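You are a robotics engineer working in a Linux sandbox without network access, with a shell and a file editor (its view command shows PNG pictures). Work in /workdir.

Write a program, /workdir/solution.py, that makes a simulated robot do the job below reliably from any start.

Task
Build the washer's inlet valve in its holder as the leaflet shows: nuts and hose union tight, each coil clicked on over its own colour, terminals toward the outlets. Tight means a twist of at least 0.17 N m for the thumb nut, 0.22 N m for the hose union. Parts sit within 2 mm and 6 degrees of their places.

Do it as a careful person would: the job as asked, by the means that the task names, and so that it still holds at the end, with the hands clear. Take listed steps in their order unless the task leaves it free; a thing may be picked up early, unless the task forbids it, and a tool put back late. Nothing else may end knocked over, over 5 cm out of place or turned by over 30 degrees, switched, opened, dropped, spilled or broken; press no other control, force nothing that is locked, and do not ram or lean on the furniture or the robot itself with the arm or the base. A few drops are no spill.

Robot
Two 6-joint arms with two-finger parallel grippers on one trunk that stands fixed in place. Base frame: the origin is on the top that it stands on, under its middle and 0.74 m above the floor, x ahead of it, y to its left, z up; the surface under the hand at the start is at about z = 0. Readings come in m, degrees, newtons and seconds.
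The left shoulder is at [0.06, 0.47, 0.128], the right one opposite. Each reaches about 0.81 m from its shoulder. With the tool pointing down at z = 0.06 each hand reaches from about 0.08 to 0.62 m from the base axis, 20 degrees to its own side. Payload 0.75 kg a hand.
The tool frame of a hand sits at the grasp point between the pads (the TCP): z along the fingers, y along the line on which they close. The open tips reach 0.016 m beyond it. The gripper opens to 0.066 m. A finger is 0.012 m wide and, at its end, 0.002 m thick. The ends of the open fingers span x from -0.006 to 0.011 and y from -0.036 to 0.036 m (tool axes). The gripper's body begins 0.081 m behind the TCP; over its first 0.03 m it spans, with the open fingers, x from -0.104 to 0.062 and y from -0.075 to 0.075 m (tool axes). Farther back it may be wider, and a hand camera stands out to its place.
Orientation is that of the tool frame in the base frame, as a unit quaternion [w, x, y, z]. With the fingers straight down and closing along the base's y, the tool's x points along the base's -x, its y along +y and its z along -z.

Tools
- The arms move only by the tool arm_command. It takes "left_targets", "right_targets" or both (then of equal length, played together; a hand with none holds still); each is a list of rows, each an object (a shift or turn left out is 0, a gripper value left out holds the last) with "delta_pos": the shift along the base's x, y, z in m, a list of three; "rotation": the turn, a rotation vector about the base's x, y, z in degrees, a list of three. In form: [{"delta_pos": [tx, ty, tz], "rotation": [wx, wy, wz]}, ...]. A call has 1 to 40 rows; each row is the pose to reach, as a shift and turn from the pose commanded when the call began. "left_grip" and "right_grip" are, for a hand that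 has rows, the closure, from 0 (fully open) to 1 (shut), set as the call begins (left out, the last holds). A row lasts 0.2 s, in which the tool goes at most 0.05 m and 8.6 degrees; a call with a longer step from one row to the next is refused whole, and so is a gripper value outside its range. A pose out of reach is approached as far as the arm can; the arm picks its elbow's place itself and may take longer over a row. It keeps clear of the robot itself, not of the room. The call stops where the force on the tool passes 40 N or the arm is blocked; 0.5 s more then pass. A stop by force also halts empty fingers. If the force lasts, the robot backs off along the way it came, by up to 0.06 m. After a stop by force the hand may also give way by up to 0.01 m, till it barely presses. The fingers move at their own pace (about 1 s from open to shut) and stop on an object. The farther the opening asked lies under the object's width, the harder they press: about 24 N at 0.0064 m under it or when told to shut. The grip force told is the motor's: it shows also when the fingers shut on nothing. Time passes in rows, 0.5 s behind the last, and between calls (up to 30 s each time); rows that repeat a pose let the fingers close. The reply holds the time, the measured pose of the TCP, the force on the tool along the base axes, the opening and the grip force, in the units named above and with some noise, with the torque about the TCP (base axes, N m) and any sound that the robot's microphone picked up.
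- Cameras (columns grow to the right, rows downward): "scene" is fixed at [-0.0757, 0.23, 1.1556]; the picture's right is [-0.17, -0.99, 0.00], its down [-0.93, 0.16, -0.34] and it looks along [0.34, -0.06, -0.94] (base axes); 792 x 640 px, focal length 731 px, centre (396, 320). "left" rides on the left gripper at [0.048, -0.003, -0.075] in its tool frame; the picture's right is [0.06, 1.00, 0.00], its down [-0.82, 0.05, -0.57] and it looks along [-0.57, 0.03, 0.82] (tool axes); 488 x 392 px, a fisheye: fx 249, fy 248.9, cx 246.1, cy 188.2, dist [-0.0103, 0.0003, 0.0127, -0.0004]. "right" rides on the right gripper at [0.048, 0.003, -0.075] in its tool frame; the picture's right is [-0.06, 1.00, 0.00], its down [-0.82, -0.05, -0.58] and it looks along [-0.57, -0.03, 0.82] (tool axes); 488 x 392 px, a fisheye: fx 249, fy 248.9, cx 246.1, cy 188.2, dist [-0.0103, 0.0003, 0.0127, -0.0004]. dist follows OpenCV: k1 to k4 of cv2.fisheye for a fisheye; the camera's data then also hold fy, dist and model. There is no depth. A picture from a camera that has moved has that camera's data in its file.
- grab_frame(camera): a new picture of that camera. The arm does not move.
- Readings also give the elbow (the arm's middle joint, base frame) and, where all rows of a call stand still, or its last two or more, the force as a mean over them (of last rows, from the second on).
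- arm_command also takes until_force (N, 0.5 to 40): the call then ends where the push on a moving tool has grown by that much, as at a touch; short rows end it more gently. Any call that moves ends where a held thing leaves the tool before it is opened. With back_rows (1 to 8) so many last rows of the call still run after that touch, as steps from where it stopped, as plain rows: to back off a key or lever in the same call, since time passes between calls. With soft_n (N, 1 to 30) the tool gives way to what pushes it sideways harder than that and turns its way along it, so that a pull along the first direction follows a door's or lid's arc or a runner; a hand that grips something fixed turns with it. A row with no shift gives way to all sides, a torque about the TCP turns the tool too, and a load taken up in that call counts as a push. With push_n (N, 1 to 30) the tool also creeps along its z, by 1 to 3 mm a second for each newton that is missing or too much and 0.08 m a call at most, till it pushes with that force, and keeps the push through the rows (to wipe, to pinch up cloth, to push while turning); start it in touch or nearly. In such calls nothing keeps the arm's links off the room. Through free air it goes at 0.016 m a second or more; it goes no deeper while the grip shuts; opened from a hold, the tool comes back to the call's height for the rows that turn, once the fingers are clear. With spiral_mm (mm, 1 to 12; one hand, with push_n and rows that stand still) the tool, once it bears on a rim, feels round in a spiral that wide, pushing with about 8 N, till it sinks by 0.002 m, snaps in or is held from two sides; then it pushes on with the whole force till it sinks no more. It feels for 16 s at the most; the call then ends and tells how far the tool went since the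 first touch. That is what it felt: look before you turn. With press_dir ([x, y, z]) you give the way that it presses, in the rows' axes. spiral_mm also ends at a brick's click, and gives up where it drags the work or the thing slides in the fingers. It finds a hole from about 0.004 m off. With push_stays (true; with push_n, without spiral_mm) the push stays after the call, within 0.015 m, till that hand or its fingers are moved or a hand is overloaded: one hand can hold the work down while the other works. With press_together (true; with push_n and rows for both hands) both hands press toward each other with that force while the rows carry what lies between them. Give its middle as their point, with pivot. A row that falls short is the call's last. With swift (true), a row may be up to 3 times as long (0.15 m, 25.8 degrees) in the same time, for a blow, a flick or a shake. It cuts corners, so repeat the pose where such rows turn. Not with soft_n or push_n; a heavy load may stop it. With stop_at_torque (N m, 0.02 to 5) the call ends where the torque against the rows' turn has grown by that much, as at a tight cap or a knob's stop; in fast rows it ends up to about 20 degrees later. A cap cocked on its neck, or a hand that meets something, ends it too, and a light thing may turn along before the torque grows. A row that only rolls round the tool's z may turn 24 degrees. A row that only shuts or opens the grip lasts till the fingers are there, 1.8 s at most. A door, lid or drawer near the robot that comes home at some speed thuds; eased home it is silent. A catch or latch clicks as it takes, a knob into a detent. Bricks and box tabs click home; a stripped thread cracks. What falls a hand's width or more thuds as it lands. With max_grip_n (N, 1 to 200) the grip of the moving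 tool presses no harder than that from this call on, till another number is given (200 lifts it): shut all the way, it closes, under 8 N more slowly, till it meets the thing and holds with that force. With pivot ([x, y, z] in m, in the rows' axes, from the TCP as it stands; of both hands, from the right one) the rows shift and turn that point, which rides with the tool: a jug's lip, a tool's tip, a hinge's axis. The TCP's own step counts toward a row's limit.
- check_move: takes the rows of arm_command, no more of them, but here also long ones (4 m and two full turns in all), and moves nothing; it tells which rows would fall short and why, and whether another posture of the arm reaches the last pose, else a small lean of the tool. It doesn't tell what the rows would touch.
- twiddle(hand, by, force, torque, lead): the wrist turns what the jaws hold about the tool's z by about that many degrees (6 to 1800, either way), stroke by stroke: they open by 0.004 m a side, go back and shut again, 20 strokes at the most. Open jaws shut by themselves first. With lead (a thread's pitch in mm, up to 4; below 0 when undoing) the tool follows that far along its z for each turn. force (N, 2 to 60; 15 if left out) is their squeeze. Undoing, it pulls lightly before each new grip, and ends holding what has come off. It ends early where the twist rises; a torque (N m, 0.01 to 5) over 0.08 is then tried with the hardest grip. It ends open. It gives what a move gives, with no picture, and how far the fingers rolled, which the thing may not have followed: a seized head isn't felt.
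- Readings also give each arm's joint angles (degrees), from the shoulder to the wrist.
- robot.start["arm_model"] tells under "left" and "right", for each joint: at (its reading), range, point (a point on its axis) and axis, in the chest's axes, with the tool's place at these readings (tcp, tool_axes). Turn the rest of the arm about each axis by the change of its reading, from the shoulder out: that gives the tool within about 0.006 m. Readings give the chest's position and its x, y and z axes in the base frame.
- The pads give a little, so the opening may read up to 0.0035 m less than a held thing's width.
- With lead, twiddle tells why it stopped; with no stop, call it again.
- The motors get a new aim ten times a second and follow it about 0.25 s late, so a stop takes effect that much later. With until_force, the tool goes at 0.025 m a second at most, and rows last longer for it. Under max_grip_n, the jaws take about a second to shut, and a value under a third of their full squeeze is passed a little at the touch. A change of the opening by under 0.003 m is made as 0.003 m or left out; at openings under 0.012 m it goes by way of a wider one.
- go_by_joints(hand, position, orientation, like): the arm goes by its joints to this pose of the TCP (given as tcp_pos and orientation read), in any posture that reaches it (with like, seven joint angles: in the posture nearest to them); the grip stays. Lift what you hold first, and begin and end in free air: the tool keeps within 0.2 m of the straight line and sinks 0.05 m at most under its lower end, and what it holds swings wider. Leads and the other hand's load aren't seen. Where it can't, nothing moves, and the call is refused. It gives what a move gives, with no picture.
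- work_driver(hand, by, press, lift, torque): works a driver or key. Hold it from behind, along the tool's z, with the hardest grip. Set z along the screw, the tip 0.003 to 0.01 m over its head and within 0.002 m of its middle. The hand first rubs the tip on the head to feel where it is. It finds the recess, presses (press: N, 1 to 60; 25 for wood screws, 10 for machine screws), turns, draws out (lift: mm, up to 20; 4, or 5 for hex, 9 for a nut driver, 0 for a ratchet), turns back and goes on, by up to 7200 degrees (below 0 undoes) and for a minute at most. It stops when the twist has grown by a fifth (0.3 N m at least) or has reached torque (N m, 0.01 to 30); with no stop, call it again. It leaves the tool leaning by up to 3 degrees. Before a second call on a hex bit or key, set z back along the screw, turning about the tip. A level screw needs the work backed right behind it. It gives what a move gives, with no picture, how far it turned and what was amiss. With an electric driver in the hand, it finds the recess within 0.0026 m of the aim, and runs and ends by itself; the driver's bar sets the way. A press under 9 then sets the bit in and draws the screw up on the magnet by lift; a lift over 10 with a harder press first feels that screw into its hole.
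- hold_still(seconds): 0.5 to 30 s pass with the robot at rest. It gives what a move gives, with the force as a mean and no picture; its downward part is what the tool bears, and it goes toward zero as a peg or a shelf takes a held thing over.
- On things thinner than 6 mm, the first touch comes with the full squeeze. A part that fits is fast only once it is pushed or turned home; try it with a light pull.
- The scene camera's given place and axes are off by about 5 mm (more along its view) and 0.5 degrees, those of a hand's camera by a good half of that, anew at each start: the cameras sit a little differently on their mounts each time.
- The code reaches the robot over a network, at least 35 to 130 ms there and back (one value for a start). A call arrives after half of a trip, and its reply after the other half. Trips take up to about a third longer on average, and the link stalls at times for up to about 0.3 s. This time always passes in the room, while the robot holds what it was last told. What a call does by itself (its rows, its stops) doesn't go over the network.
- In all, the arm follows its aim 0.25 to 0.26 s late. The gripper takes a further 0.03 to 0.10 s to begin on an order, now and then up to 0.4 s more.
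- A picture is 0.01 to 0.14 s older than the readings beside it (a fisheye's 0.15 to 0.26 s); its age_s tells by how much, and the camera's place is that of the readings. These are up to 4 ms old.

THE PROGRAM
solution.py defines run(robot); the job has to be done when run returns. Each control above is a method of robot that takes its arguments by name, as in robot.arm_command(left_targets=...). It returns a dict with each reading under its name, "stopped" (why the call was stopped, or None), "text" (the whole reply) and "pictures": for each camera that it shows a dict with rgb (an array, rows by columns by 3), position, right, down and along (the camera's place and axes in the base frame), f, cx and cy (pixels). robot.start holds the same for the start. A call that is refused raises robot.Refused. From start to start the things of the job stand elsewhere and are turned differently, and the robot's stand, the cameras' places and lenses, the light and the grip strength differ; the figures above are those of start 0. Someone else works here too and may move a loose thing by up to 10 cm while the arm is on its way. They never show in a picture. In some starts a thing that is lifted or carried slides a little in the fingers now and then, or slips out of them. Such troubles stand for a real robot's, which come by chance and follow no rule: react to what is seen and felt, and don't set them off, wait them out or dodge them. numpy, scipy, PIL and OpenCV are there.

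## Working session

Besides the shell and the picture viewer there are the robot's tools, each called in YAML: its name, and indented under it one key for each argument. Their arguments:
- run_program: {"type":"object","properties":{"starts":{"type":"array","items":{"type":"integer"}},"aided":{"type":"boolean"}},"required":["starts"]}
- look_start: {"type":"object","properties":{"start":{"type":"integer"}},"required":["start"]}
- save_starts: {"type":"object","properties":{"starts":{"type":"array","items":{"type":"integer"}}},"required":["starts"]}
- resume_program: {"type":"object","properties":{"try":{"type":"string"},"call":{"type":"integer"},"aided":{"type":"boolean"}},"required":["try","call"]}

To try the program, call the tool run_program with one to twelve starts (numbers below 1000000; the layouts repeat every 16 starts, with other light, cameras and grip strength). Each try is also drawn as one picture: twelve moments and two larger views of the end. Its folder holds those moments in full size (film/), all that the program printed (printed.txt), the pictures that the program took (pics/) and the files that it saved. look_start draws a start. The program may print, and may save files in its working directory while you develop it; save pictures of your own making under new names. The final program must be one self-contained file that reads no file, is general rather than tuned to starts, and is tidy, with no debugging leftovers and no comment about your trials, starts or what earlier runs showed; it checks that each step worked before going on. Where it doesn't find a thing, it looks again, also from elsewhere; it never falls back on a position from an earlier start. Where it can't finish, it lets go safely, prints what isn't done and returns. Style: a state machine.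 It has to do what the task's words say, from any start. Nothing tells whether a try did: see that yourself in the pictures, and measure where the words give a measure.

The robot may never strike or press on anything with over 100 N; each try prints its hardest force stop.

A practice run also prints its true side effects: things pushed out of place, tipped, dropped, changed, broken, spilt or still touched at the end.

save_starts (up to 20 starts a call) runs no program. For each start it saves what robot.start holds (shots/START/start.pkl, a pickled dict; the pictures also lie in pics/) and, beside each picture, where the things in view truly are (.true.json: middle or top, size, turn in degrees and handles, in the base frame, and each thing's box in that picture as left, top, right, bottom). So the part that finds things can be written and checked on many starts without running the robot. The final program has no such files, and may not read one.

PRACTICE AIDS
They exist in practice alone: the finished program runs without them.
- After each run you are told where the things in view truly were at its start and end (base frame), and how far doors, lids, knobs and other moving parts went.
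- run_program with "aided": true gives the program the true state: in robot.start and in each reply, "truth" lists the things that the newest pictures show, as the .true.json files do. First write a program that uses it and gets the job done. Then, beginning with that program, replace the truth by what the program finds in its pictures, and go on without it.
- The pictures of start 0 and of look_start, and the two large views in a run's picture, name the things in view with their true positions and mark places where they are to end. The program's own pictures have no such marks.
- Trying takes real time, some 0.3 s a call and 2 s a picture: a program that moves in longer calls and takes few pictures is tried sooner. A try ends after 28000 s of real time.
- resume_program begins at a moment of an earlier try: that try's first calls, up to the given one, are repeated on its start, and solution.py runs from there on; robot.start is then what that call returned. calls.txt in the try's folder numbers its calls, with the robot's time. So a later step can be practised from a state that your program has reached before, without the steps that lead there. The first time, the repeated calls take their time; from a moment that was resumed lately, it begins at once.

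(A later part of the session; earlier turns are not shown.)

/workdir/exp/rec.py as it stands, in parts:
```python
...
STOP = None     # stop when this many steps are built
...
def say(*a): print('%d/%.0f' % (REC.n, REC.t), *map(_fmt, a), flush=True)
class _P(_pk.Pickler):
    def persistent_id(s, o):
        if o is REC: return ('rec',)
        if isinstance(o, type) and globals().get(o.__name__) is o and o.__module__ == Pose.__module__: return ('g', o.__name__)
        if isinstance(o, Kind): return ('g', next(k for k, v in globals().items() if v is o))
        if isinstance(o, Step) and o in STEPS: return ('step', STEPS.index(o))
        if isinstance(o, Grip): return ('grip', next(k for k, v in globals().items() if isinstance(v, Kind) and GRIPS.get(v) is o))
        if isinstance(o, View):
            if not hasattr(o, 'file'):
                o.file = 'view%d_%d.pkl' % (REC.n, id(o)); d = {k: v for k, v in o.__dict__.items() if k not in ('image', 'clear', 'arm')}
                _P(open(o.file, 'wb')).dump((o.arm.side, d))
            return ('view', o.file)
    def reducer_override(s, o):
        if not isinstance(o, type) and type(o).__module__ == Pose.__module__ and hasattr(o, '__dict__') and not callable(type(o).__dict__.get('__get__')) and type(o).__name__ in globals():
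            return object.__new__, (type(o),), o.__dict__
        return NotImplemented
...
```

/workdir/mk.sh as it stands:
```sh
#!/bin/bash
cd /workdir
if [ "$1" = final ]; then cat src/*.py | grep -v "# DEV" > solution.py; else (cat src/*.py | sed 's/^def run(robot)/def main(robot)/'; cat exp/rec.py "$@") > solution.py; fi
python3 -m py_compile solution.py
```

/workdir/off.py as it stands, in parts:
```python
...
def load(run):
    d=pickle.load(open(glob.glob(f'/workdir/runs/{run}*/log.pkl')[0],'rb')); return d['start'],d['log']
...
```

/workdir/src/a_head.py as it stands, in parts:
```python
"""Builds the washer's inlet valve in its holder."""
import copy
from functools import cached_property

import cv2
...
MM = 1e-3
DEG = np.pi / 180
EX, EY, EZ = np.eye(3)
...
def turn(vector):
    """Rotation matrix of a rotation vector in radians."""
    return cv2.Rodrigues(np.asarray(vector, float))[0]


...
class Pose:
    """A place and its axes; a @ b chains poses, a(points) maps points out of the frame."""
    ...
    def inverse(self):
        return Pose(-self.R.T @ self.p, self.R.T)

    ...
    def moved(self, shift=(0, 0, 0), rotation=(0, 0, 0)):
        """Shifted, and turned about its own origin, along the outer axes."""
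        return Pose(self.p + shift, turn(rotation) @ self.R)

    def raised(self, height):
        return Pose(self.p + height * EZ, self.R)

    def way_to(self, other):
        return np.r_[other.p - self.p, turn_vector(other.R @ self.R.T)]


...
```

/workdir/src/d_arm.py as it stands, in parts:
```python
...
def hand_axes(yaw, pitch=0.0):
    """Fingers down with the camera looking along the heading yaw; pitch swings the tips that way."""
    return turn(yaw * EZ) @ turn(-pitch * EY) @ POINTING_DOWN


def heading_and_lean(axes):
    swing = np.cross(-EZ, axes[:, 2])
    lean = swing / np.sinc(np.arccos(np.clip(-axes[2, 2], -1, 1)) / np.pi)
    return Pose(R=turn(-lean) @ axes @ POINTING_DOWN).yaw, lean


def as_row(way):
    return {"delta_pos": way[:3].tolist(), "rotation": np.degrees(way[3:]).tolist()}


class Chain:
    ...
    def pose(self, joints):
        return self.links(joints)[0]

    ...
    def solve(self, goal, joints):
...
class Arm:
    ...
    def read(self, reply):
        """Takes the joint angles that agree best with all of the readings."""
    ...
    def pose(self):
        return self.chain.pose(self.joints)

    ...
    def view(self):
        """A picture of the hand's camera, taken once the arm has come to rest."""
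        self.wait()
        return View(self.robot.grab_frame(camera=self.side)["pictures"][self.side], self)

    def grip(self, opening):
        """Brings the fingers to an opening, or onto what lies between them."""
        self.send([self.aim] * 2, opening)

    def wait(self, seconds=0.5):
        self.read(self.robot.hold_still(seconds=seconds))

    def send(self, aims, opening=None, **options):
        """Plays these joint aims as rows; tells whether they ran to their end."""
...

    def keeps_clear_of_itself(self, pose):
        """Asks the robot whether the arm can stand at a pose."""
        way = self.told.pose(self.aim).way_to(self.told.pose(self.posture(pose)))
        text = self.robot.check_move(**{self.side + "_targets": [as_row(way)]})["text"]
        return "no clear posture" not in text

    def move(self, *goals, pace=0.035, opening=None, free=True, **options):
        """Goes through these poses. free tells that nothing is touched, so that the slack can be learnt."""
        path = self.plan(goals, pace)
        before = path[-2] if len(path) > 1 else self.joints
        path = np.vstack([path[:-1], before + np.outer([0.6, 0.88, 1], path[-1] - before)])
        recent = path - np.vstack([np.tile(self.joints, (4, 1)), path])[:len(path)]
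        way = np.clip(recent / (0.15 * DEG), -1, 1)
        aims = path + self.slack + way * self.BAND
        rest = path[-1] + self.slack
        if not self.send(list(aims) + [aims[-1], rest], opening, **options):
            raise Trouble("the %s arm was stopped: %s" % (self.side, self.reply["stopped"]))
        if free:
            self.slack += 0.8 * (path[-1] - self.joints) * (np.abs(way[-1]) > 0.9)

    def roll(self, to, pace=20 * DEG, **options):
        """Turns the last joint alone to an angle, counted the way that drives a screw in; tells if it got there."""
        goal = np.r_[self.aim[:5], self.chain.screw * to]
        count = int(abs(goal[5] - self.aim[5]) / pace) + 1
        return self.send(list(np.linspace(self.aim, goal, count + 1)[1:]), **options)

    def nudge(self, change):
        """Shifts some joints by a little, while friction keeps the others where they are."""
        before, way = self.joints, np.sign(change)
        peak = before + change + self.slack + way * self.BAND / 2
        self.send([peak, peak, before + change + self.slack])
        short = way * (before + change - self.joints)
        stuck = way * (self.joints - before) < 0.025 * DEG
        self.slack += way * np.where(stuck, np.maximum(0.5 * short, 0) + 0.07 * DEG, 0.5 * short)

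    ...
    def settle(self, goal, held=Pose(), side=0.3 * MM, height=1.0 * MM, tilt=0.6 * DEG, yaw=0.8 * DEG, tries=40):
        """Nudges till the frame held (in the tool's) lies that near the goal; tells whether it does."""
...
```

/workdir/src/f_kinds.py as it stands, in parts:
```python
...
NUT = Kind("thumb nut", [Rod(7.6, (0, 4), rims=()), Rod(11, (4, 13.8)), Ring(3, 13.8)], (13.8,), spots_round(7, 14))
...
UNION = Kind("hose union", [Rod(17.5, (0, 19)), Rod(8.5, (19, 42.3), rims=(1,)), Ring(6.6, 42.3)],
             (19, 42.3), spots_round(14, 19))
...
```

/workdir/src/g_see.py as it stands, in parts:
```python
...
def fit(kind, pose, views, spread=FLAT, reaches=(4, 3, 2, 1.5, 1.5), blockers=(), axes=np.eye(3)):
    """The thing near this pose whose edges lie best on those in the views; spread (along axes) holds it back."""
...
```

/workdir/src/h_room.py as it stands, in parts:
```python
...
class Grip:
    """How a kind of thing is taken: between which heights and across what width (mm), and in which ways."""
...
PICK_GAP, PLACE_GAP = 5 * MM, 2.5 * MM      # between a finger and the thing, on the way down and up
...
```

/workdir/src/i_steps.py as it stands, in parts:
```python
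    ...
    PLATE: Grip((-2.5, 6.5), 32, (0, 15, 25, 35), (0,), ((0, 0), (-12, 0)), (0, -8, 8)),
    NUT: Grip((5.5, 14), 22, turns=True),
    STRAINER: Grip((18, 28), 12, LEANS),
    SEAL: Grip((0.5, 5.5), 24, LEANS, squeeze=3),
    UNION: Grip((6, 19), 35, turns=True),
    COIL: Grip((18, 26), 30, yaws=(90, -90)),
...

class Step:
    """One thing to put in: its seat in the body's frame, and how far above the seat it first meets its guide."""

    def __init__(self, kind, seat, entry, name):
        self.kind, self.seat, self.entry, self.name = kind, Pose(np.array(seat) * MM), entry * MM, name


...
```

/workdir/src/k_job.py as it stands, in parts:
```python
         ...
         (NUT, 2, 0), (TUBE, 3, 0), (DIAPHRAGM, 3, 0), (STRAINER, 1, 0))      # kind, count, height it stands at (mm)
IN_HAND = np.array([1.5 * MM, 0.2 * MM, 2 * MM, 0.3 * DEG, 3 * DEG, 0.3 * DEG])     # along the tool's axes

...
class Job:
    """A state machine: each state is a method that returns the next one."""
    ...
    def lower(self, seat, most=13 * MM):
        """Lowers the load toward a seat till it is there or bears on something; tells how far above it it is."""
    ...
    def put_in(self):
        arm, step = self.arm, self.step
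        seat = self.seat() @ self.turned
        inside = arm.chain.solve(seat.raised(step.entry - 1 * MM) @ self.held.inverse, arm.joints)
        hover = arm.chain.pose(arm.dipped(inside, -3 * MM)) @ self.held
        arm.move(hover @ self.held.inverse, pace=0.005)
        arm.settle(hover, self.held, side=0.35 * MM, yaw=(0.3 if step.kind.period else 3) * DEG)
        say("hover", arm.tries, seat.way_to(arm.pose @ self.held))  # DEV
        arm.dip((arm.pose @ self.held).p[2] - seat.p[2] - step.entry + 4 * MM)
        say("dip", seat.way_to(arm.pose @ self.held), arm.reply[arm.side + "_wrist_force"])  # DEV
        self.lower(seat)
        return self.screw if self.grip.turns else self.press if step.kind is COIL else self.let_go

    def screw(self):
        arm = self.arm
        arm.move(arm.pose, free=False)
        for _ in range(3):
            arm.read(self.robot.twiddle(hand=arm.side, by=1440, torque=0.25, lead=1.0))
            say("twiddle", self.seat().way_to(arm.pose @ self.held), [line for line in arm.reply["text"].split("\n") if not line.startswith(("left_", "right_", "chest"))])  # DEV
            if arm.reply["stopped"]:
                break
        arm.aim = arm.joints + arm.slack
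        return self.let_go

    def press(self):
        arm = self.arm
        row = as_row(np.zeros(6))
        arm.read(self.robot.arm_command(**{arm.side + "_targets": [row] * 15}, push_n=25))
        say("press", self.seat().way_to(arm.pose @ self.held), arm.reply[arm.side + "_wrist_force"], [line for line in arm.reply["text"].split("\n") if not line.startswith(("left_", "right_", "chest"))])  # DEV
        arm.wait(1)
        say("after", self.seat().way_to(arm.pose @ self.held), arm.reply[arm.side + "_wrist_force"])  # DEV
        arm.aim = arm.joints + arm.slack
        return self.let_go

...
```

```bash
cd /workdir && cat > exp/x.py <<'E'
RESUME=('020_start17',698); STOP=12
def extra(arm): return [line[:18] for line in arm.reply["text"].split("\n") if not line.startswith(("left", "right", "chest", "time"))]
def let_go(self):
    arm, step = self.arm, self.step
    seat = self.seat() @ self.turned
    def st(tag):
        say(tag, np.round(arm.pose.inverse(seat.p)*1000,1), 'tilt', np.round(np.degrees(arm.pose.R[:2,2]),1), 'j6 %.1f lag %.2f' % (arm.joints[5]/DEG, (arm.aim-arm.joints)[5]/DEG), arm.reply[arm.side + "_wrist_force"], arm.reply[arm.side + "_torque"][2], arm.opening, extra(arm))
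    arm.send([arm.joints + arm.slack]*2, 26*MM)
    seen = fit(NUT, seat, [arm.view()], np.array([2*MM,2*MM,3*MM,.1*DEG,.1*DEG,1])); say('nut', seen.support, seat.way_to(seen.pose)); seat = Pose(np.r_[seen.pose.p[:2], seat.p[2]])
    heading = 50*DEG
    for x, z in ((3, 5), (3, 2), (0, 2), (5, 2)):
        for torque in (.22, .27, .32, .37):
            arm.send([arm.joints + arm.slack]*2, 26*MM)
            held = Pose((x*MM, 0, .0165))
            tip = Pose(seat.p + z * MM * EZ, hand_axes(heading))
            arm.move(tip @ held.inverse, free=False)
            arm.settle(tip, held, side=.6*MM, height=.7*MM, tilt=.6*DEG, yaw=2*DEG)
            arm.grip(0); st('shut %d x%d z%d' % (arm.tries, x, z))
            c = arm.told.pose(arm.aim) @ held
            aims = [arm.told.solve(c.moved(rotation=-EZ*a*DEG) @ held.inverse, arm.aim) for a in range(4, 33, 4)]
            done = arm.send(aims, stop_at_torque=torque); st('   turn %.2f' % torque)
            if done: break
    arm.send([arm.joints + arm.slack]*2, 26*MM)
    arm.move(arm.pose.raised(.04), pace=.008); arm.view()
    raise Stop
Job.let_go = let_go
E
./mk.sh exp/x.py
```

```text
(no output)
```

resume_program:
  try: "020_start17"
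  call: 698

```text
start 17: the program ran to its end; ended at 1219 s after 73 calls; force stops 0; side effects: none; picture: runs/022_start17/film.png
truly, at the start (base frame, m): valve body middle [0.459, 0.303, 0.024], turned -87.0 degrees; diaphragm middle [0.278, 0.252, 0.008], turned -128.0 degrees; plunger middle [0.124, -0.069, 0.02], turned -84.0 degrees; guide tube middle [0.363, 0.253, 0.021], turned -96.0 degrees; diaphragm middle [0.207, 0.215, 0.008], turned -105.0 degrees; plunger middle [0.128, -0.109, 0.02], turned -84.0 degrees; guide tube middle [0.352, 0.307, 0.021], turned -86.0 degrees; diaphragm middle [0.146, 0.367, 0.008], turned -70.0 degrees; plunger middle [0.133, -0.148, 0.02], turned -84.0 degrees; guide tube middle [0.338, 0.386, 0.021], turned -91.0 degrees; clamp plate middle [0.491, -0.103, 0.016], turned -88.0 degrees; inlet strainer middle [0.215, 0.439, 0.014], turned -122.0 degrees; seal ring middle [0.138, -0.195, 0.025], turned -84.0 degrees; red coil middle [0.277, -0.262, 0.013], turned -107.0 degrees; yellow coil middle [0.284, -0.09, 0.013], turned -109.0 degrees; green coil middle [0.233, -0.17, 0.013], turned -69.0 degrees
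truly, at the end (base frame, m): valve body middle [0.309, 0.079, 0.036], turned -90.0 degrees; guide tube middle [0.29, 0.119, 0.052], turned -66.0 degrees; guide tube middle [0.29, 0.08, 0.052], turned -87.0 degrees; guide tube middle [0.29, 0.039, 0.052], turned -101.0 degrees; clamp plate middle [0.29, 0.08, 0.042], turned -90.0 degrees; inlet strainer middle [0.215, 0.439, 0.014], turned -122.0 degrees; seal ring middle [0.138, -0.195, 0.025], turned -84.0 degrees; red coil middle [0.277, -0.262, 0.013], turned -107.0 degrees; yellow coil middle [0.284, -0.09, 0.013], turned -109.0 degrees; green coil middle [0.233, -0.17, 0.013], turned -69.0 degrees; thumb nut middle [0.29, 0.159, 0.052], turned 28.0 degrees; thumb nut middle [0.362, -0.161, 0.008], turned -74.0 degrees; hose union middle [0.369, -0.221, 0.021], turned -126.0 degrees; plate rest middle [0.488, -0.103, 0.007], turned -88.0 degrees; plunger block middle [0.131, -0.133, 0.013], turned -84.0 degrees; leaflet middle [0.644, 0.444, 0.133], turned -90.0 degrees
701/1118 nut 0.67 [0.5 0.3 -0.1 | 0.0 0.0 0.0]
710/1130 shut 6 x3 z5 [ 3.1  0.3 22.2] tilt [ 0.1 -0.3] j6 99.4 lag -0.73 [-1.0, 1.1, -0.7] -0.07 0.0205 []
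711/1132    turn 0.22 [ 3.3 -0.1 22.3] tilt [ 0.2 -0.2] j6 91.7 lag 0.00 [0.5, 0.0, 0.4] -0.03 0.0205 ['stopped in row 3 (']
717/1139 shut 3 x3 z5 [ 2.6  0.2 21.7] tilt [-0.3 -0.2] j6 97.0 lag -0.76 [-2.4, 2.8, 0.0] 0.01 0.0205 []
718/1143    turn 0.27 [ 4.4 -1.  22.2] tilt [0.2 0. ] j6 66.6 lag -1.04 [-2.7, 3.1, 0.6] 0.14 0.0205 []
724/1152 shut 3 x3 z2 [ 3.2  0.1 18.2] tilt [-0.4 -0.4] j6 96.9 lag -0.33 [-0.9, 1.4, -0.1] -0.05 0.0205 []
725/1153    turn 0.22 [ 4.2 -0.5 18.2] tilt [-0.3 -0.2] j6 89.0 lag 0.00 [0.4, -0.2, 0.9] -0.08 0.0205 ['stopped in row 4 (']
728/1157 shut 0 x3 z2 [ 3.2  0.3 18.1] tilt [0.1 0. ] j6 99.0 lag -1.14 [-0.5, -0.6, 0.8] 0.02 0.0205 []
729/1159    turn 0.27 [ 5.2 -0.1 18.3] tilt [0.3 0. ] j6 86.6 lag 0.00 [0.5, -1.0, 1.5] -0.06 0.0207 ['stopped in row 5 (']
737/1169 shut 5 x3 z2 [ 2.9 -0.4 18.4] tilt [-0.1  0.1] j6 100.0 lag -1.16 [-1.4, 0.5, 0.4] 0.03 0.0208 []
738/1172    turn 0.32 [ 3.9 -0.5 18.6] tilt [0.5 0.1] j6 69.4 lag -1.30 [-1.4, 3.3, 0.9] 0.13 0.0208 []
745/1182 shut 4 x0 z2 [-0.6  0.1 18.7] tilt [ 0.  -0.1] j6 99.9 lag -0.89 [0.0, -0.3, 2.6] -0.05 0.0208 []
746/1184    turn 0.22 [-1.3  0.1 18.4] tilt [ 0.1 -0. ] j6 89.9 lag 0.00 [0.2, -0.5, 1.8] -0.12 0.0205 ['stopped in row 4 (']
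752/1191 shut 3 x0 z2 [-0.3  0.2 18.6] tilt [-0.1 -0.1] j6 99.1 lag -0.80 [1.4, -2.0, 1.1] 0 0.0207 []
753/1194    turn 0.27 [ 1.   0.3 18.6] tilt [0.4 0.2] j6 68.6 lag -0.96 [1.7, -1.7, 0.2] 0.12 0.0207 []
761/1205 shut 5 x5 z2 [ 4.8 -0.3 18.2] tilt [-0.1  0.2] j6 98.6 lag -0.69 [0.8, -0.9, -1.0] -0.03 0.0208 []
762/1206    turn 0.22 [ 6.  -1.1 18.4] tilt [-0.   0.2] j6 88.3 lag 0.00 [1.1, -0.3, -0.4] -0.07 0.0205 ['stopped in row 4 (']
766/1212 shut 1 x5 z2 [ 4.8  0.1 18.8] tilt [-0.2 -0.1] j6 98.0 lag -0.70 [1.8, -1.5, -0.4] -0.01 0.0207 []
767/1214    turn 0.27 [ 8.1 -1.2 20.2] tilt [ 0.6 -0.1] j6 68.3 lag -1.96 [-0.5, 2.6, 0.2] 0.18 0.0202 []
```

```bash
cd /workdir && cut -c1-200 runs/022_start17/printed.txt | head -24
```

```text
701/1118 nut 0.67 [0.5 0.3 -0.1 | 0.0 0.0 0.0]
710/1130 shut 6 x3 z5 [ 3.1  0.3 22.2] tilt [ 0.1 -0.3] j6 99.4 lag -0.73 [-1.0, 1.1, -0.7] -0.07 0.0205 []
711/1132    turn 0.22 [ 3.3 -0.1 22.3] tilt [ 0.2 -0.2] j6 91.7 lag 0.00 [0.5, 0.0, 0.4] -0.03 0.0205 ['stopped in row 3 (']
717/1139 shut 3 x3 z5 [ 2.6  0.2 21.7] tilt [-0.3 -0.2] j6 97.0 lag -0.76 [-2.4, 2.8, 0.0] 0.01 0.0205 []
718/1143    turn 0.27 [ 4.4 -1.  22.2] tilt [0.2 0. ] j6 66.6 lag -1.04 [-2.7, 3.1, 0.6] 0.14 0.0205 []
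724/1152 shut 3 x3 z2 [ 3.2  0.1 18.2] tilt [-0.4 -0.4] j6 96.9 lag -0.33 [-0.9, 1.4, -0.1] -0.05 0.0205 []
725/1153    turn 0.22 [ 4.2 -0.5 18.2] tilt [-0.3 -0.2] j6 89.0 lag 0.00 [0.4, -0.2, 0.9] -0.08 0.0205 ['stopped in row 4 (']
728/1157 shut 0 x3 z2 [ 3.2  0.3 18.1] tilt [0.1 0. ] j6 99.0 lag -1.14 [-0.5, -0.6, 0.8] 0.02 0.0205 []
729/1159    turn 0.27 [ 5.2 -0.1 18.3] tilt [0.3 0. ] j6 86.6 lag 0.00 [0.5, -1.0, 1.5] -0.06 0.0207 ['stopped in row 5 (']
737/1169 shut 5 x3 z2 [ 2.9 -0.4 18.4] tilt [-0.1  0.1] j6 100.0 lag -1.16 [-1.4, 0.5, 0.4] 0.03 0.0208 []
738/1172    turn 0.32 [ 3.9 -0.5 18.6] tilt [0.5 0.1] j6 69.4 lag -1.30 [-1.4, 3.3, 0.9] 0.13 0.0208 []
745/1182 shut 4 x0 z2 [-0.6  0.1 18.7] tilt [ 0.  -0.1] j6 99.9 lag -0.89 [0.0, -0.3, 2.6] -0.05 0.0208 []
746/1184    turn 0.22 [-1.3  0.1 18.4] tilt [ 0.1 -0. ] j6 89.9 lag 0.00 [0.2, -0.5, 1.8] -0.12 0.0205 ['stopped in row 4 (']
752/1191 shut 3 x0 z2 [-0.3  0.2 18.6] tilt [-0.1 -0.1] j6 99.1 lag -0.80 [1.4, -2.0, 1.1] 0 0.0207 []
753/1194    turn 0.27 [ 1.   0.3 18.6] tilt [0.4 0.2] j6 68.6 lag -0.96 [1.7, -1.7, 0.2] 0.12 0.0207 []
761/1205 shut 5 x5 z2 [ 4.8 -0.3 18.2] tilt [-0.1  0.2] j6 98.6 lag -0.69 [0.8, -0.9, -1.0] -0.03 0.0208 []
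762/1206    turn 0.22 [ 6.  -1.1 18.4] tilt [-0.   0.2] j6 88.3 lag 0.00 [1.1, -0.3, -0.4] -0.07 0.0205 ['stopped in row 4 (']
766/1212 shut 1 x5 z2 [ 4.8  0.1 18.8] tilt [-0.2 -0.1] j6 98.0 lag -0.70 [1.8, -1.5, -0.4] -0.01 0.0207 []
767/1214    turn 0.27 [ 8.1 -1.2 20.2] tilt [ 0.6 -0.1] j6 68.3 lag -1.96 [-0.5, 2.6, 0.2] 0.18 0.0202 []
```

```bash
cd /workdir
grep -l check_move runs/*/calls.txt | head; python3 - <<'E'
import pickle,glob,collections
seen=collections.Counter()
for f in sorted(glob.glob('/workdir/runs/*/calls.txt')):
    if 'check_move' in open(f).read():
        try: d=pickle.load(open(f.replace('calls.txt','log.pkl'),'rb'))
        except Exception as e: continue
        import re
        for e in d['log']:
            if e['call']=='check_move':
                t=e['reply']['text']; k=re.sub(r'[-\d.]+','#',t)[:150]
                if not seen[k]: print(f,e['n'],list(e['reply'].keys()),'\n',t[:900],'\n')
                seen[k]+=1
E
```

```text
runs/011_start0/calls.txt
/workdir/runs/011_start0/calls.txt 199 ['stopped', 'text', 'left hand would fall short', 'pictures'] 
 left hand would fall short: row 1 (row 1: the arm would meet the robot's body; short by 0.055 m and 16.0 degrees; no clear posture reaches the last pose from here) 

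/workdir/runs/011_start0/calls.txt 216 ['stopped', 'text', 'every row is in reach', 'pictures'] 
 every row is in reach 

/workdir/runs/011_start0/calls.txt 226 ['stopped', 'text', 'left hand would fall short', 'pictures'] 
 left hand would fall short: row 1 (row 1: joint 6 at its end (1 is at the shoulder); short by 0.007 m and 4.0 degrees; no clear posture reaches the last pose from here; it does with the tool turned by [8.0, -13.0, 0.0] degrees about the base axes) 
```

View /workdir/runs/022_start17/film.png

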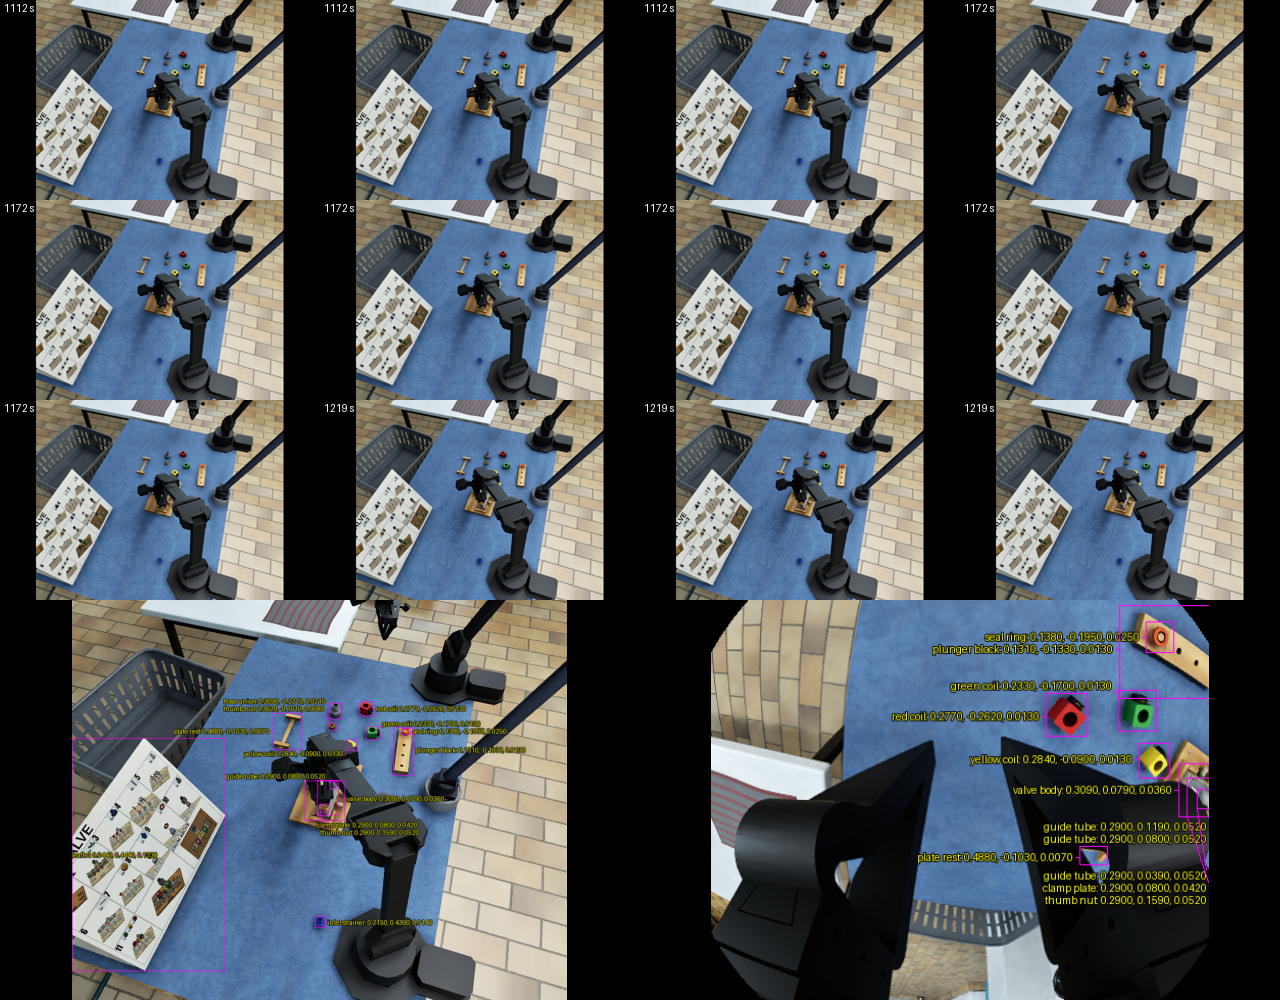

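```bash
cd /workdir && python3 - <<'E'
p='src/d_arm.py'; s=open(p).read()
a=s.index('    def roll(self'); b=s.index('    def nudge(self')
s=s[:a]+'''    def rolled(self, to, pace):
        """Aims that turn the last joint alone to an angle, which counts the way that drives a screw in."""
        goal = np.r_[self.aim[:5], self.chain.screw * to]
        return list(np.linspace(self.aim, goal, int(abs(goal[5] - self.aim[5]) / pace) + 2)[1:])

    def roll_range(self):
        """The angles between which the hand can roll where it is."""
        ends = []
        for end in (-160 * DEG, 160 * DEG):
            aims = [self.aim] + self.rolled(end, 10 * DEG)
            ends.append(self.chain.screw * aims[max(self.clear_rows(aims[1:]), 0)][5])
        return ends

'''+s[b:]
a=s.index('    def keeps_clear_of_itself'); b=s.index('    def move(self')
s=s[:a]+'''    def clear_rows(self, aims):
        """Asks the robot how many of these aims the arm can follow without meeting the robot itself."""
        commanded = self.told.pose(self.aim)
        rows = [as_row(commanded.way_to(self.told.pose(aim))) for aim in aims]
        short = re.search(r"fall short: rows? (\\d+)", self.robot.check_move(**{self.side + "_targets": rows})["text"])
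        return int(short[1]) - 2 if short else len(aims)

'''+s[b:]
s=s.replace('''    def wait(self, seconds''','''    def relax(self, opening=None):
        """Stops pushing."""
        self.send([self.joints + self.slack] * 2, opening)

    def wait(self, seconds''')
open(p,'w').write(s)
p='src/a_head.py'; s=open(p).read()
s=s.replace('import copy\n','import copy\nimport re\n'); open(p,'w').write(s)
p='src/i_steps.py'; s=open(p).read()
s=s.replace('NUT: Grip((5.5, 14), 22, turns=True)','NUT: Grip((3, 14), 22, turns=True)').replace('UNION: Grip((6, 19), 35, turns=True)','UNION: Grip((4, 19), 35, turns=True)')
s=s.replace('''

class Step:''','''THREADS = {NUT: (5.7 * MM, 1 * MM, 0.17), UNION: (6 * MM, 2 * MM, 0.22)}      # length, pitch, twist when tight


class Step:''')
open(p,'w').write(s)
p='src/k_job.py'; s=open(p).read()
a=s.index('    def screw(self'); b=s.index('    def press(self')
s=s[:a]+'''    def regrip(self, angle, height):
        """Opens, rolls back to an angle and takes hold again, with the fingertips that far above the seat."""
        arm = self.arm
        arm.relax(self.grip.width + 2 * PLACE_GAP)
        arm.send(arm.rolled(angle, 20 * DEG))
        tips = Pose(self.seat().p + height * EZ, hand_axes(heading_and_lean(arm.pose.R)[0]))
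        arm.settle(tips, FINGERTIPS, side=0.7 * MM, yaw=5 * DEG)
        arm.grip(0)
        say("regrip", arm.tries, (arm.pose @ FINGERTIPS).p * 1000 - self.seat().p * 1000, arm.opening)  # DEV

    def screw(self):
        arm, lowest = self.arm, self.grip.span[0]
        rise, pitch, tight = THREADS[self.thing.kind]
        first, last = arm.roll_range()
        say("range", first / DEG, last / DEG)  # DEV
        for _ in range(14):
            before = arm.joints[5]
            free = arm.send(arm.rolled(last, 12 * DEG), stop_at_torque=0.6 * tight)
            rise = max(rise - pitch * abs(arm.joints[5] - before) / (2 * np.pi), 0)
            say("stroke", free, (arm.joints[5] - before) / DEG, (arm.pose @ FINGERTIPS).p * 1000 - self.seat().p * 1000, arm.opening, arm.reply[arm.side + "_torque"], extra(arm))  # DEV
            self.regrip(first, lowest + rise)
            if not free and not arm.send(arm.rolled(first + 32 * DEG, 4 * DEG), stop_at_torque=tight + 0.03):
                say("tight", (arm.chain.screw * arm.joints[5] - first) / DEG, extra(arm))  # DEV
                self.regrip(first, lowest + rise)
                arm.send(arm.rolled(first + 24 * DEG, 4 * DEG), stop_at_torque=1.5 * tight)
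                say("tighter", (arm.chain.screw * arm.joints[5] - first) / DEG, extra(arm))  # DEV
                break
        return self.let_go

'''+s[b:]
s=s.replace('''        self.lower(seat)
        return self.screw''','''        self.lower(seat.raised(THREADS[step.kind][0] if step.kind in THREADS else 0), most=10 * MM if step.kind in THREADS else 13 * MM)
        return self.screw''')
s=s.replace('''        arm.move(arm.pose, free=False)
        arm.grip(self.grip.width + 2 * PLACE_GAP)
        arm.move(arm.pose.raised(self.thing.kind.height - self.grip.span[0] + 12 * MM), pace=0.008)
''','''        arm.move(arm.pose, free=False)
        arm.grip(self.grip.width + 2 * PLACE_GAP)
        top = max([thing.top for thing in self.built] + [(arm.pose @ self.held).p[2] + self.thing.kind.height])
        arm.move(arm.pose.raised(top + 10 * MM - (arm.pose @ FINGERTIPS).p[2]), pace=0.008)
''')
s=s.replace('''IN_HAND =''','''FINGERTIPS = Pose(16.5 * MM * EZ)
IN_HAND =''')
s=s.replace('''[line for line in arm.reply["text"].split("\\n") if not line.startswith(("left_", "right_", "chest"))]''','extra(arm)')
open(p,'w').write(s)
p='exp/rec.py'; s=open(p).read()
s=s.replace('class _P(','''def extra(arm): return [line[:90] for line in arm.reply["text"].split("\\n") if not line.startswith(("left", "right", "chest", "time"))]
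class _P(''',1)
open(p,'w').write(s)
E
cat > exp/x.py <<'E'
RESUME=('016_start17',652); STOP=17
def patch(job):
    for arm, off, dp in zip(job.arms, ([.57,-.57,-.34],[-.69,-.57,.34]), ([-1.1,1.3,0],[-.8,-1.8,0])):
        c = arm.told.pose(arm.aim)
        for ch in (arm.told, arm.chain):
            ch.screw = np.sign(ch.axes[5] @ ch.tool.R[:, 2]); ch.points[5], ch.axes[5] = ch.tool.p, ch.screw * ch.tool.R[:, 2]
        new = arm.told.solve(Pose(c.p + np.array(dp)*MM, c.R @ turn(np.array(off)*DEG)), arm.aim)
        arm.slack += new - arm.aim; arm.aim = new
E
./mk.sh exp/x.py
```

```text
(no output)
```

resume_program:
  try: "016_start17"
  call: 652

```text
start 17: the program ran to its end; ended at 1477 s after 266 calls; force stops 1, the hardest at 58 N; side effects: iv tube2 is still touched; picture: runs/023_start17/film.png
truly, at the start (base frame, m): valve body middle [0.459, 0.303, 0.024], turned -87.0 degrees; diaphragm middle [0.278, 0.252, 0.008], turned -128.0 degrees; plunger middle [0.124, -0.069, 0.02], turned -84.0 degrees; guide tube middle [0.363, 0.253, 0.021], turned -96.0 degrees; diaphragm middle [0.207, 0.215, 0.008], turned -105.0 degrees; plunger middle [0.128, -0.109, 0.02], turned -84.0 degrees; guide tube middle [0.352, 0.307, 0.021], turned -86.0 degrees; diaphragm middle [0.146, 0.367, 0.008], turned -70.0 degrees; plunger middle [0.133, -0.148, 0.02], turned -84.0 degrees; guide tube middle [0.338, 0.386, 0.021], turned -91.0 degrees; clamp plate middle [0.491, -0.103, 0.016], turned -88.0 degrees; inlet strainer middle [0.215, 0.439, 0.014], turned -122.0 degrees; seal ring middle [0.138, -0.195, 0.025], turned -84.0 degrees; red coil middle [0.277, -0.262, 0.013], turned -107.0 degrees; yellow coil middle [0.284, -0.09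, 0.013], turned -109.0 degrees; green coil middle [0.233, -0.17, 0.013], turned -69.0 degrees
truly, at the end (base frame, m): valve body middle [0.31, 0.081, 0.036], turned -90.0 degrees; guide tube middle [0.291, 0.121, 0.052], turned -68.0 degrees; guide tube middle [0.291, 0.081, 0.052], turned -86.0 degrees; guide tube middle [0.291, 0.041, 0.052], turned -101.0 degrees; clamp plate middle [0.291, 0.081, 0.042], turned -90.0 degrees; inlet strainer middle [0.352, 0.081, 0.058], turned -125.0 degrees; seal ring middle [0.299, 0.023, 0.047], turned -115.0 degrees; red coil middle [0.277, -0.262, 0.013], turned -107.0 degrees; yellow coil middle [0.284, -0.09, 0.013], turned -109.0 degrees; green coil middle [0.233, -0.17, 0.013], turned -69.0 degrees; thumb nut middle [0.291, 0.161, 0.052], turned 28.0 degrees; thumb nut middle [0.291, 0.001, 0.052], turned 109.0 degrees; hose union middle [0.369, -0.221, 0.021], turned -126.0 degrees; plate rest middle [0.488, -0.103, 0.007], turned -88.0 degrees; plunger block middle [0.132, -0.132, 0.013], turned -84.0 degrees; leaflet middle [0.644, 0.444, 0.133], turned -90.0 degrees
 -1.0 -1.7 | -0.1 -0.3 -0.0]
851/1371 == strainer left 1.22  [0.36 0.08 0.05] -15.09 [ 0. 15. -0.]
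855/1385 look strainer [223.5 439.5   0. ] y-15.0 s0.53 off [0.3 0.4 -0.0 | 0.0 0.0 0.0]
868/1402 settled 12 [0.1 -0.3 -0.6 | -0.1 0.1 -0.4]
871/1404 gripped 0.0108 24.20 strainer [223.6 439.8   0. ] y-15.0 s0.60 held-nominal [0.2 0.2 -0.5 | -0.1 -0.0 -0.4]
874/1407 in hand 0.66 0.0108 [-0.4 0.0 0.5 | 0.0 -0.4 0.0]
877/1413 in hand 0.68 0.0108 [-0.2 0.0 0.3 | 0.0 -0.4 0.0]
877/1413 body 0.74 [-0.0 -0.4 -0.0 | -0.0 0.0 0.0]
891/1430 hover 13 [0.2 -0.4 15.1 | -0.3 -0.2 0.1]
893/1434 dip [-1.2 0.2 10.6 | 0.2 0.4 0.1] [0.7, -0.3, 0.1]
894/1435 down 0.007 [-0.6 -0.0 5.9 | -0.1 0.3 0.1] [0.1, -1.4, 0.0]
895/1437 down 0.007 [-0.3 0.4 0.4 | -0.1 0.1 -0.1] [-5.2, 6.6, -1.2]
896/1439 down 0.007 [0.2 -0.4 -0.5 | -0.3 0.0 0.2] [0.3, 0.2, 2.8]
898/1440 in hand 0.73 0.0108 [-0.8 0.1 0.9 | 0.0 -0.8 0.0]
904/1448 placed strainer [362.7  80.8  43.3] y-15.1 s0.73 [0.0 0.4 -1.9 | 0.4 -0.2 0.0]
904/1448 == seal right 2.85  [0.36 0.08 0.06] 59.92 [  0. -25.   0.]
908/1463 look seal [ 149.9 -195.2   22. ] y120.0 s0.63 off [0.4 -0.1 -0.1 | -0.0 -0.0 -0.0]
911/1468 settled 2 [-0.1 0.0 0.6 | 0.0 -0.3 -0.2]
914/1470 gripped 0.0229 5.70 seal [ 149.1 -193.9   22. ] y120.0 s0.49 held-nominal [-1.0 0.3 1.2 | -0.3 -0.1 0.1]
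917/1473 in hand 0.50 0.0229 [-0.3 -0.0 0.3 | 0.0 -0.4 -0.0]
Traceback (most recent call last):
  File "solution.py", line 1470, in run
    job, name = restore(*RESUME); rec.n = RESUME[1]; job.survey = getattr(job, name); globals().get('patch', id)(job); job.run()
                                                                                                                       ~~~~~~~^^
  File "solution.py", line 1176, in run
    state = state()
  File "solution.py", line 1292, in carry
    self.travel((self.seat() @ self.turned).raised(step.entry + 8 * MM) @ self.held.inverse, hang)
    ~~~~~~~~~~~^^^^^^^^^^^^^^^^^^^^^^^^^^^^^^^^^^^^^^^^^^^^^^^^^^^^^^^^^^^^^^^^^^^^^^^^^^^^^^^^^^^
  File "solution.py", line 1199, in travel
    arm.move(over(arm.pose), over(goal), goal, **options)
    ~~~~~~~~^^^^^^^^^^^^^^^^^^^^^^^^^^^^^^^^^^^^^^^^^^^^^
  File "solution.py", line 480, in move
    raise Trouble("the %s arm was stopped: %s" % (self.side, self.reply["stopped"]))
<run_path>.Trouble: the right arm was stopped: stopped in row 16 (right hand): the force on the tool passed its limit at 58 N (the readings are from after the stop); the commanded pose is now the measured one
```

```bash
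cd /workdir; cut -c1-200 runs/023_start17/printed.txt
```

```text
654/1007 hover 1 [0.4 -0.1 17.4 | -0.2 -0.1 -0.1]
655/1008 dip [-0.1 0.5 12.0 | 0.4 0.4 -0.1] [0.1, 0.5, -0.7]
656/1010 down 0.007 [0.6 -0.1 -0.2 | 0.3 0.0 -0.0] [1.0, -0.8, 2.5]
657/1012 down 0.007 [1.0 -0.6 -0.4 | -0.1 -0.1 0.1] [1.1, 0.4, 10.2]
659/1012 range -160.00 160.00
660/1015 stroke True -164.49 [-0.33 -0.17 10.89] 0.0207 [-0.31, -0.06, 0.03] []
667/1026 regrip 4 [-0.05 -0.29  8.33] 0.0211
668/1032 stroke True -320.41 [-0.44  0.42  7.84] 0.0211 [0.01, -0.09, 0.02] []
675/1043 regrip 4 [ 0.43 -0.31  7.18] 0.0205
676/1050 stroke True -320.20 [-0.7  -0.04  6.8 ] 0.0205 [0.23, 0.1, 0.03] []
684/1062 regrip 5 [-0.68 -0.24  6.77] 0.0208
685/1070 stroke True -319.46 [-0.59  0.27  6.27] 0.0208 [-0.02, -0.01, 0.03] []
688/1076 regrip 0 [-0.48  0.15  6.47] 0.0209
689/1083 stroke True -319.47 [-0.8   0.55  6.07] 0.0209 [-0.11, -0.08, 0.07] []
693/1090 regrip 1 [-0.43 -0.02  5.38] 0.0204
694/1098 stroke True -319.31 [-0.75  0.4   4.85] 0.0204 [-0.13, -0.11, 0.06] []
698/1106 regrip 1 [-0.34 -0.25  4.77] 0.0209
699/1114 stroke True -319.29 [-0.25  0.08  4.15] 0.0209 [-0.09, 0.12, 0.07] []
705/1124 regrip 3 [-0.06 -0.3   2.76] 0.0207
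706/1126 stroke False -96.28 [-0.92 -0.64  1.98] 0.0205 [-0.07, 0.03, -0.15] ['stopped in row 10 (left hand): the torque grew by the amount asked; the commanded pose is ']
718/1141 regrip 9 [-0.16 -0.22  2.63] 0.0211
719/1143 tight 11.51 ['stopped in row 6 (left hand): the torque grew by the amount asked; the commanded pose is n']
727/1152 regrip 5 [-0.03  0.28  3.79] 0.0205
728/1155 tighter 21.61 []
730/1156 in hand 0.20 0.0208 [0.3 -0.0 0.0 | -0.0 -0.9 -0.0]
736/1164 placed thumb nut [300.3 161.5  44.2] y-44.9 s0.73 [-0.4 1.0 0.1 | 0.2 0.0 -0.0]
736/1164 == right thumb nut right 1.48  [0.3  0.   0.04] 60.11 [ 0. -0.  0.]
740/1177 look thumb nut [ 374.  -159.4    0. ] y75.0 s0.68 off [0.2 0.5 -0.1 | 0.0 -0.0 0.0]
744/1182 settled 3 [-0.2 -0.4 0.1 | 0.0 -0.1 0.3]
747/1185 gripped 0.0211 24.00 thumb nut [ 373.7 -159.3   -0. ] y75.0 s0.68 held-nominal [-0.3 0.3 0.1 | -0.1 0.0 0.3]
750/1188 in hand 0.77 0.0211 [-0.8 -0.0 1.1 | -0.0 -0.8 -0.0]
753/1192 in hand 0.69 0.0211 [-0.8 -0.0 1.0 | -0.0 -1.1 0.0]
753/1192 body 0.57 [-0.1 0.4 -0.0 | -0.0 0.0 -0.2]
758/1199 hover 4 [0.4 0.3 18.3 | 0.4 -0.1 0.0]
761/1204 dip [-0.1 0.2 16.5 | 0.2 0.1 -0.1] [-4.4, -7.7, -0.1]
762/1206 down 0.007 [0.9 1.7 9.5 | 0.6 -0.2 0.0] [1.5, 1.7, -0.4]
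763/1208 down 0.01 [0.8 0.6 5.3 | 0.5 -0.4 0.0] [0.9, 1.7, -1.6]
764/1210 down 0.01 [0.1 0.1 2.0 | 0.6 -0.3 -0.0] [-3.5, -7.3, -5.4]
765/1212 down 0.01 [0.4 0.8 0.7 | 0.8 -0.4 0.0] [-2.1, -3.7, -3.1]
767/1212 range -160.00 160.00
768/1215 stroke True 155.78 [ 1.34 -0.27 13.6 ] 0.0209 [-0.22, 0.11, 0.0] []
776/1227 regrip 5 [0.38 0.12 8.95] 0.0204
777/1233 stroke True 318.98 [0.31 0.05 8.23] 0.0204 [0.07, -0.11, -0.01] []
781/1241 regrip 1 [0.31 0.11 6.64] 0.0209
782/1247 stroke True 319.21 [-0.07 -0.75  5.75] 0.0209 [-0.27, -0.01, 0.07] []
787/1256 regrip 2 [ 0.32 -0.22  7.22] 0.0208
788/1262 stroke True 319.19 [0.53 0.33 6.18] 0.0207 [-0.1, 0.0, 0.03] []
792/1269 regrip 1 [0.28 0.63 4.54] 0.0205
793/1275 stroke True 319.09 [ 0.21 -0.29  3.93] 0.0205 [0.09, -0.15, 0.0] []
796/1281 regrip 0 [0.51 0.03 3.76] 0.0211
797/1287 stroke True 319.41 [ 0.34 -0.32  2.79] 0.0211 [-0.16, 0.0, 0.02] []
801/1294 regrip 1 [0.69 0.05 3.92] 0.0204
802/1300 stroke True 319.52 [ 0.03 -0.56  3.17] 0.0204 [0.28, -0.03, -0.01] []
806/1308 regrip 1 [0.73 0.14 2.35] 0.0209
807/1313 stroke False 256.01 [-0.31 -0.14  1.47] 0.0209 [-0.04, 0.0, -0.1] ['stopped in row 24 (right hand): the torque grew by the amount asked; the commanded pose is']
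817/1327 regrip 7 [ 0.1  -0.34  2.63] 0.0205
819/1331 stroke False 35.37 [-0.86 -0.35  2.67] 0.0207 [-0.14, 0.13, -0.25] ['stopped in row 5 (right hand): the torque grew by the amount asked; the commanded pose is ']
830/1344 regrip 8 [-0.05  0.13  2.03] 0.0211
831/1347 tight 13.44 ['stopped in row 6 (right hand): the torque grew by the amount asked; the commanded pose is ']
842/1360 regrip 8 [-0.05 -0.03  3.73] 0.0208
843/1362 tighter 15.32 ['stopped in row 5 (right hand): the torque grew by the amount asked; the commanded pose is ']
845/1363 in hand 0.49 0.0205 [-1.0 -0.0 0.0 | -0.0 1.1 0.0]
851/1371 placed thumb nut [300.   -0.   42.4] y59.9 s0.55 [-0.7 -1.0 -1.7 | -0.1 -0.3 -0.0]
851/1371 == strainer left 1.22  [0.36 0.08 0.05] -15.09 [ 0. 15. -0.]
855/1385 look strainer [223.5 439.5   0. ] y-15.0 s0.53 off [0.3 0.4 -0.0 | 0.0 0.0 0.0]
868/1402 settled 12 [0.1 -0.3 -0.6 | -0.1 0.1 -0.4]
871/1404 gripped 0.0108 24.20 strainer [223.6 439.8   0. ] y-15.0 s0.60 held-nominal [0.2 0.2 -0.5 | -0.1 -0.0 -0.4]
874/1407 in hand 0.66 0.0108 [-0.4 0.0 0.5 | 0.0 -0.4 0.0]
877/1413 in hand 0.68 0.0108 [-0.2 0.0 0.3 | 0.0 -0.4 0.0]
877/1413 body 0.74 [-0.0 -0.4 -0.0 | -0.0 0.0 0.0]
891/1430 hover 13 [0.2 -0.4 15.1 | -0.3 -0.2 0.1]
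893/1434 dip [-1.2 0.2 10.6 | 0.2 0.4 0.1] [0.7, -0.3, 0.1]
894/1435 down 0.007 [-0.6 -0.0 5.9 | -0.1 0.3 0.1] [0.1, -1.4, 0.0]
895/1437 down 0.007 [-0.3 0.4 0.4 | -0.1 0.1 -0.1] [-5.2, 6.6, -1.2]
896/1439 down 0.007 [0.2 -0.4 -0.5 | -0.3 0.0 0.2] [0.3, 0.2, 2.8]
898/1440 in hand 0.73 0.0108 [-0.8 0.1 0.9 | 0.0 -0.8 0.0]
904/1448 placed strainer [362.7  80.8  43.3] y-15.1 s0.73 [0.0 0.4 -1.9 | 0.4 -0.2 0.0]
904/1448 == seal right 2.85  [0.36 0.08 0.06] 59.92 [  0. -25.   0.]
908/1463 look seal [ 149.9 -195.2   22. ] y120.0 s0.63 off [0.4 -0.1 -0.1 | -0.0 -0.0 -0.0]
911/1468 settled 2 [-0.1 0.0 0.6 | 0.0 -0.3 -0.2]
914/1470 gripped 0.0229 5.70 seal [ 149.1 -193.9   22. ] y120.0 s0.49 held-nominal [-1.0 0.3 1.2 | -0.3 -0.1 0.1]
917/1473 in hand 0.50 0.0229 [-0.3 -0.0 0.3 | 0.0 -0.4 -0.0]
Traceback (most recent call last):
  File "solution.py", line 1470, in run
    job, name = restore(*RESUME); rec.n = RESUME[1]; job.survey = getattr(job, name); globals().get('patch', id)(job); job.run()
                                                                                                                       ~~~~~~~^^
  File "solution.py", line 1176, in run
    state = state()
  File "solution.py", line 1292, in carry
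    self.travel((self.seat() @ self.turned).raised(step.entry + 8 * MM) @ self.held.inverse, hang)
    ~~~~~~~~~~~^^^^^^^^^^^^^^^^^^^^^^^^^^^^^^^^^^^^^^^^^^^^^^^^^^^^^^^^^^^^^^^^^^^^^^^^^^^^^^^^^^^
  File "solution.py", line 1199, in travel
    arm.move(over(arm.pose), over(goal), goal, **options)
    ~~~~~~~~^^^^^^^^^^^^^^^^^^^^^^^^^^^^^^^^^^^^^^^^^^^^^
  File "solution.py", line 480, in move
    raise Trouble("the %s arm was stopped: %s" % (self.side, self.reply["stopped"]))
<run_path>.Trouble: the right arm was stopped: stopped in row 16 (right hand): the force on the tool passed its limit at 58 N (the readings are from after the stop); the commanded pose is now the meas
```

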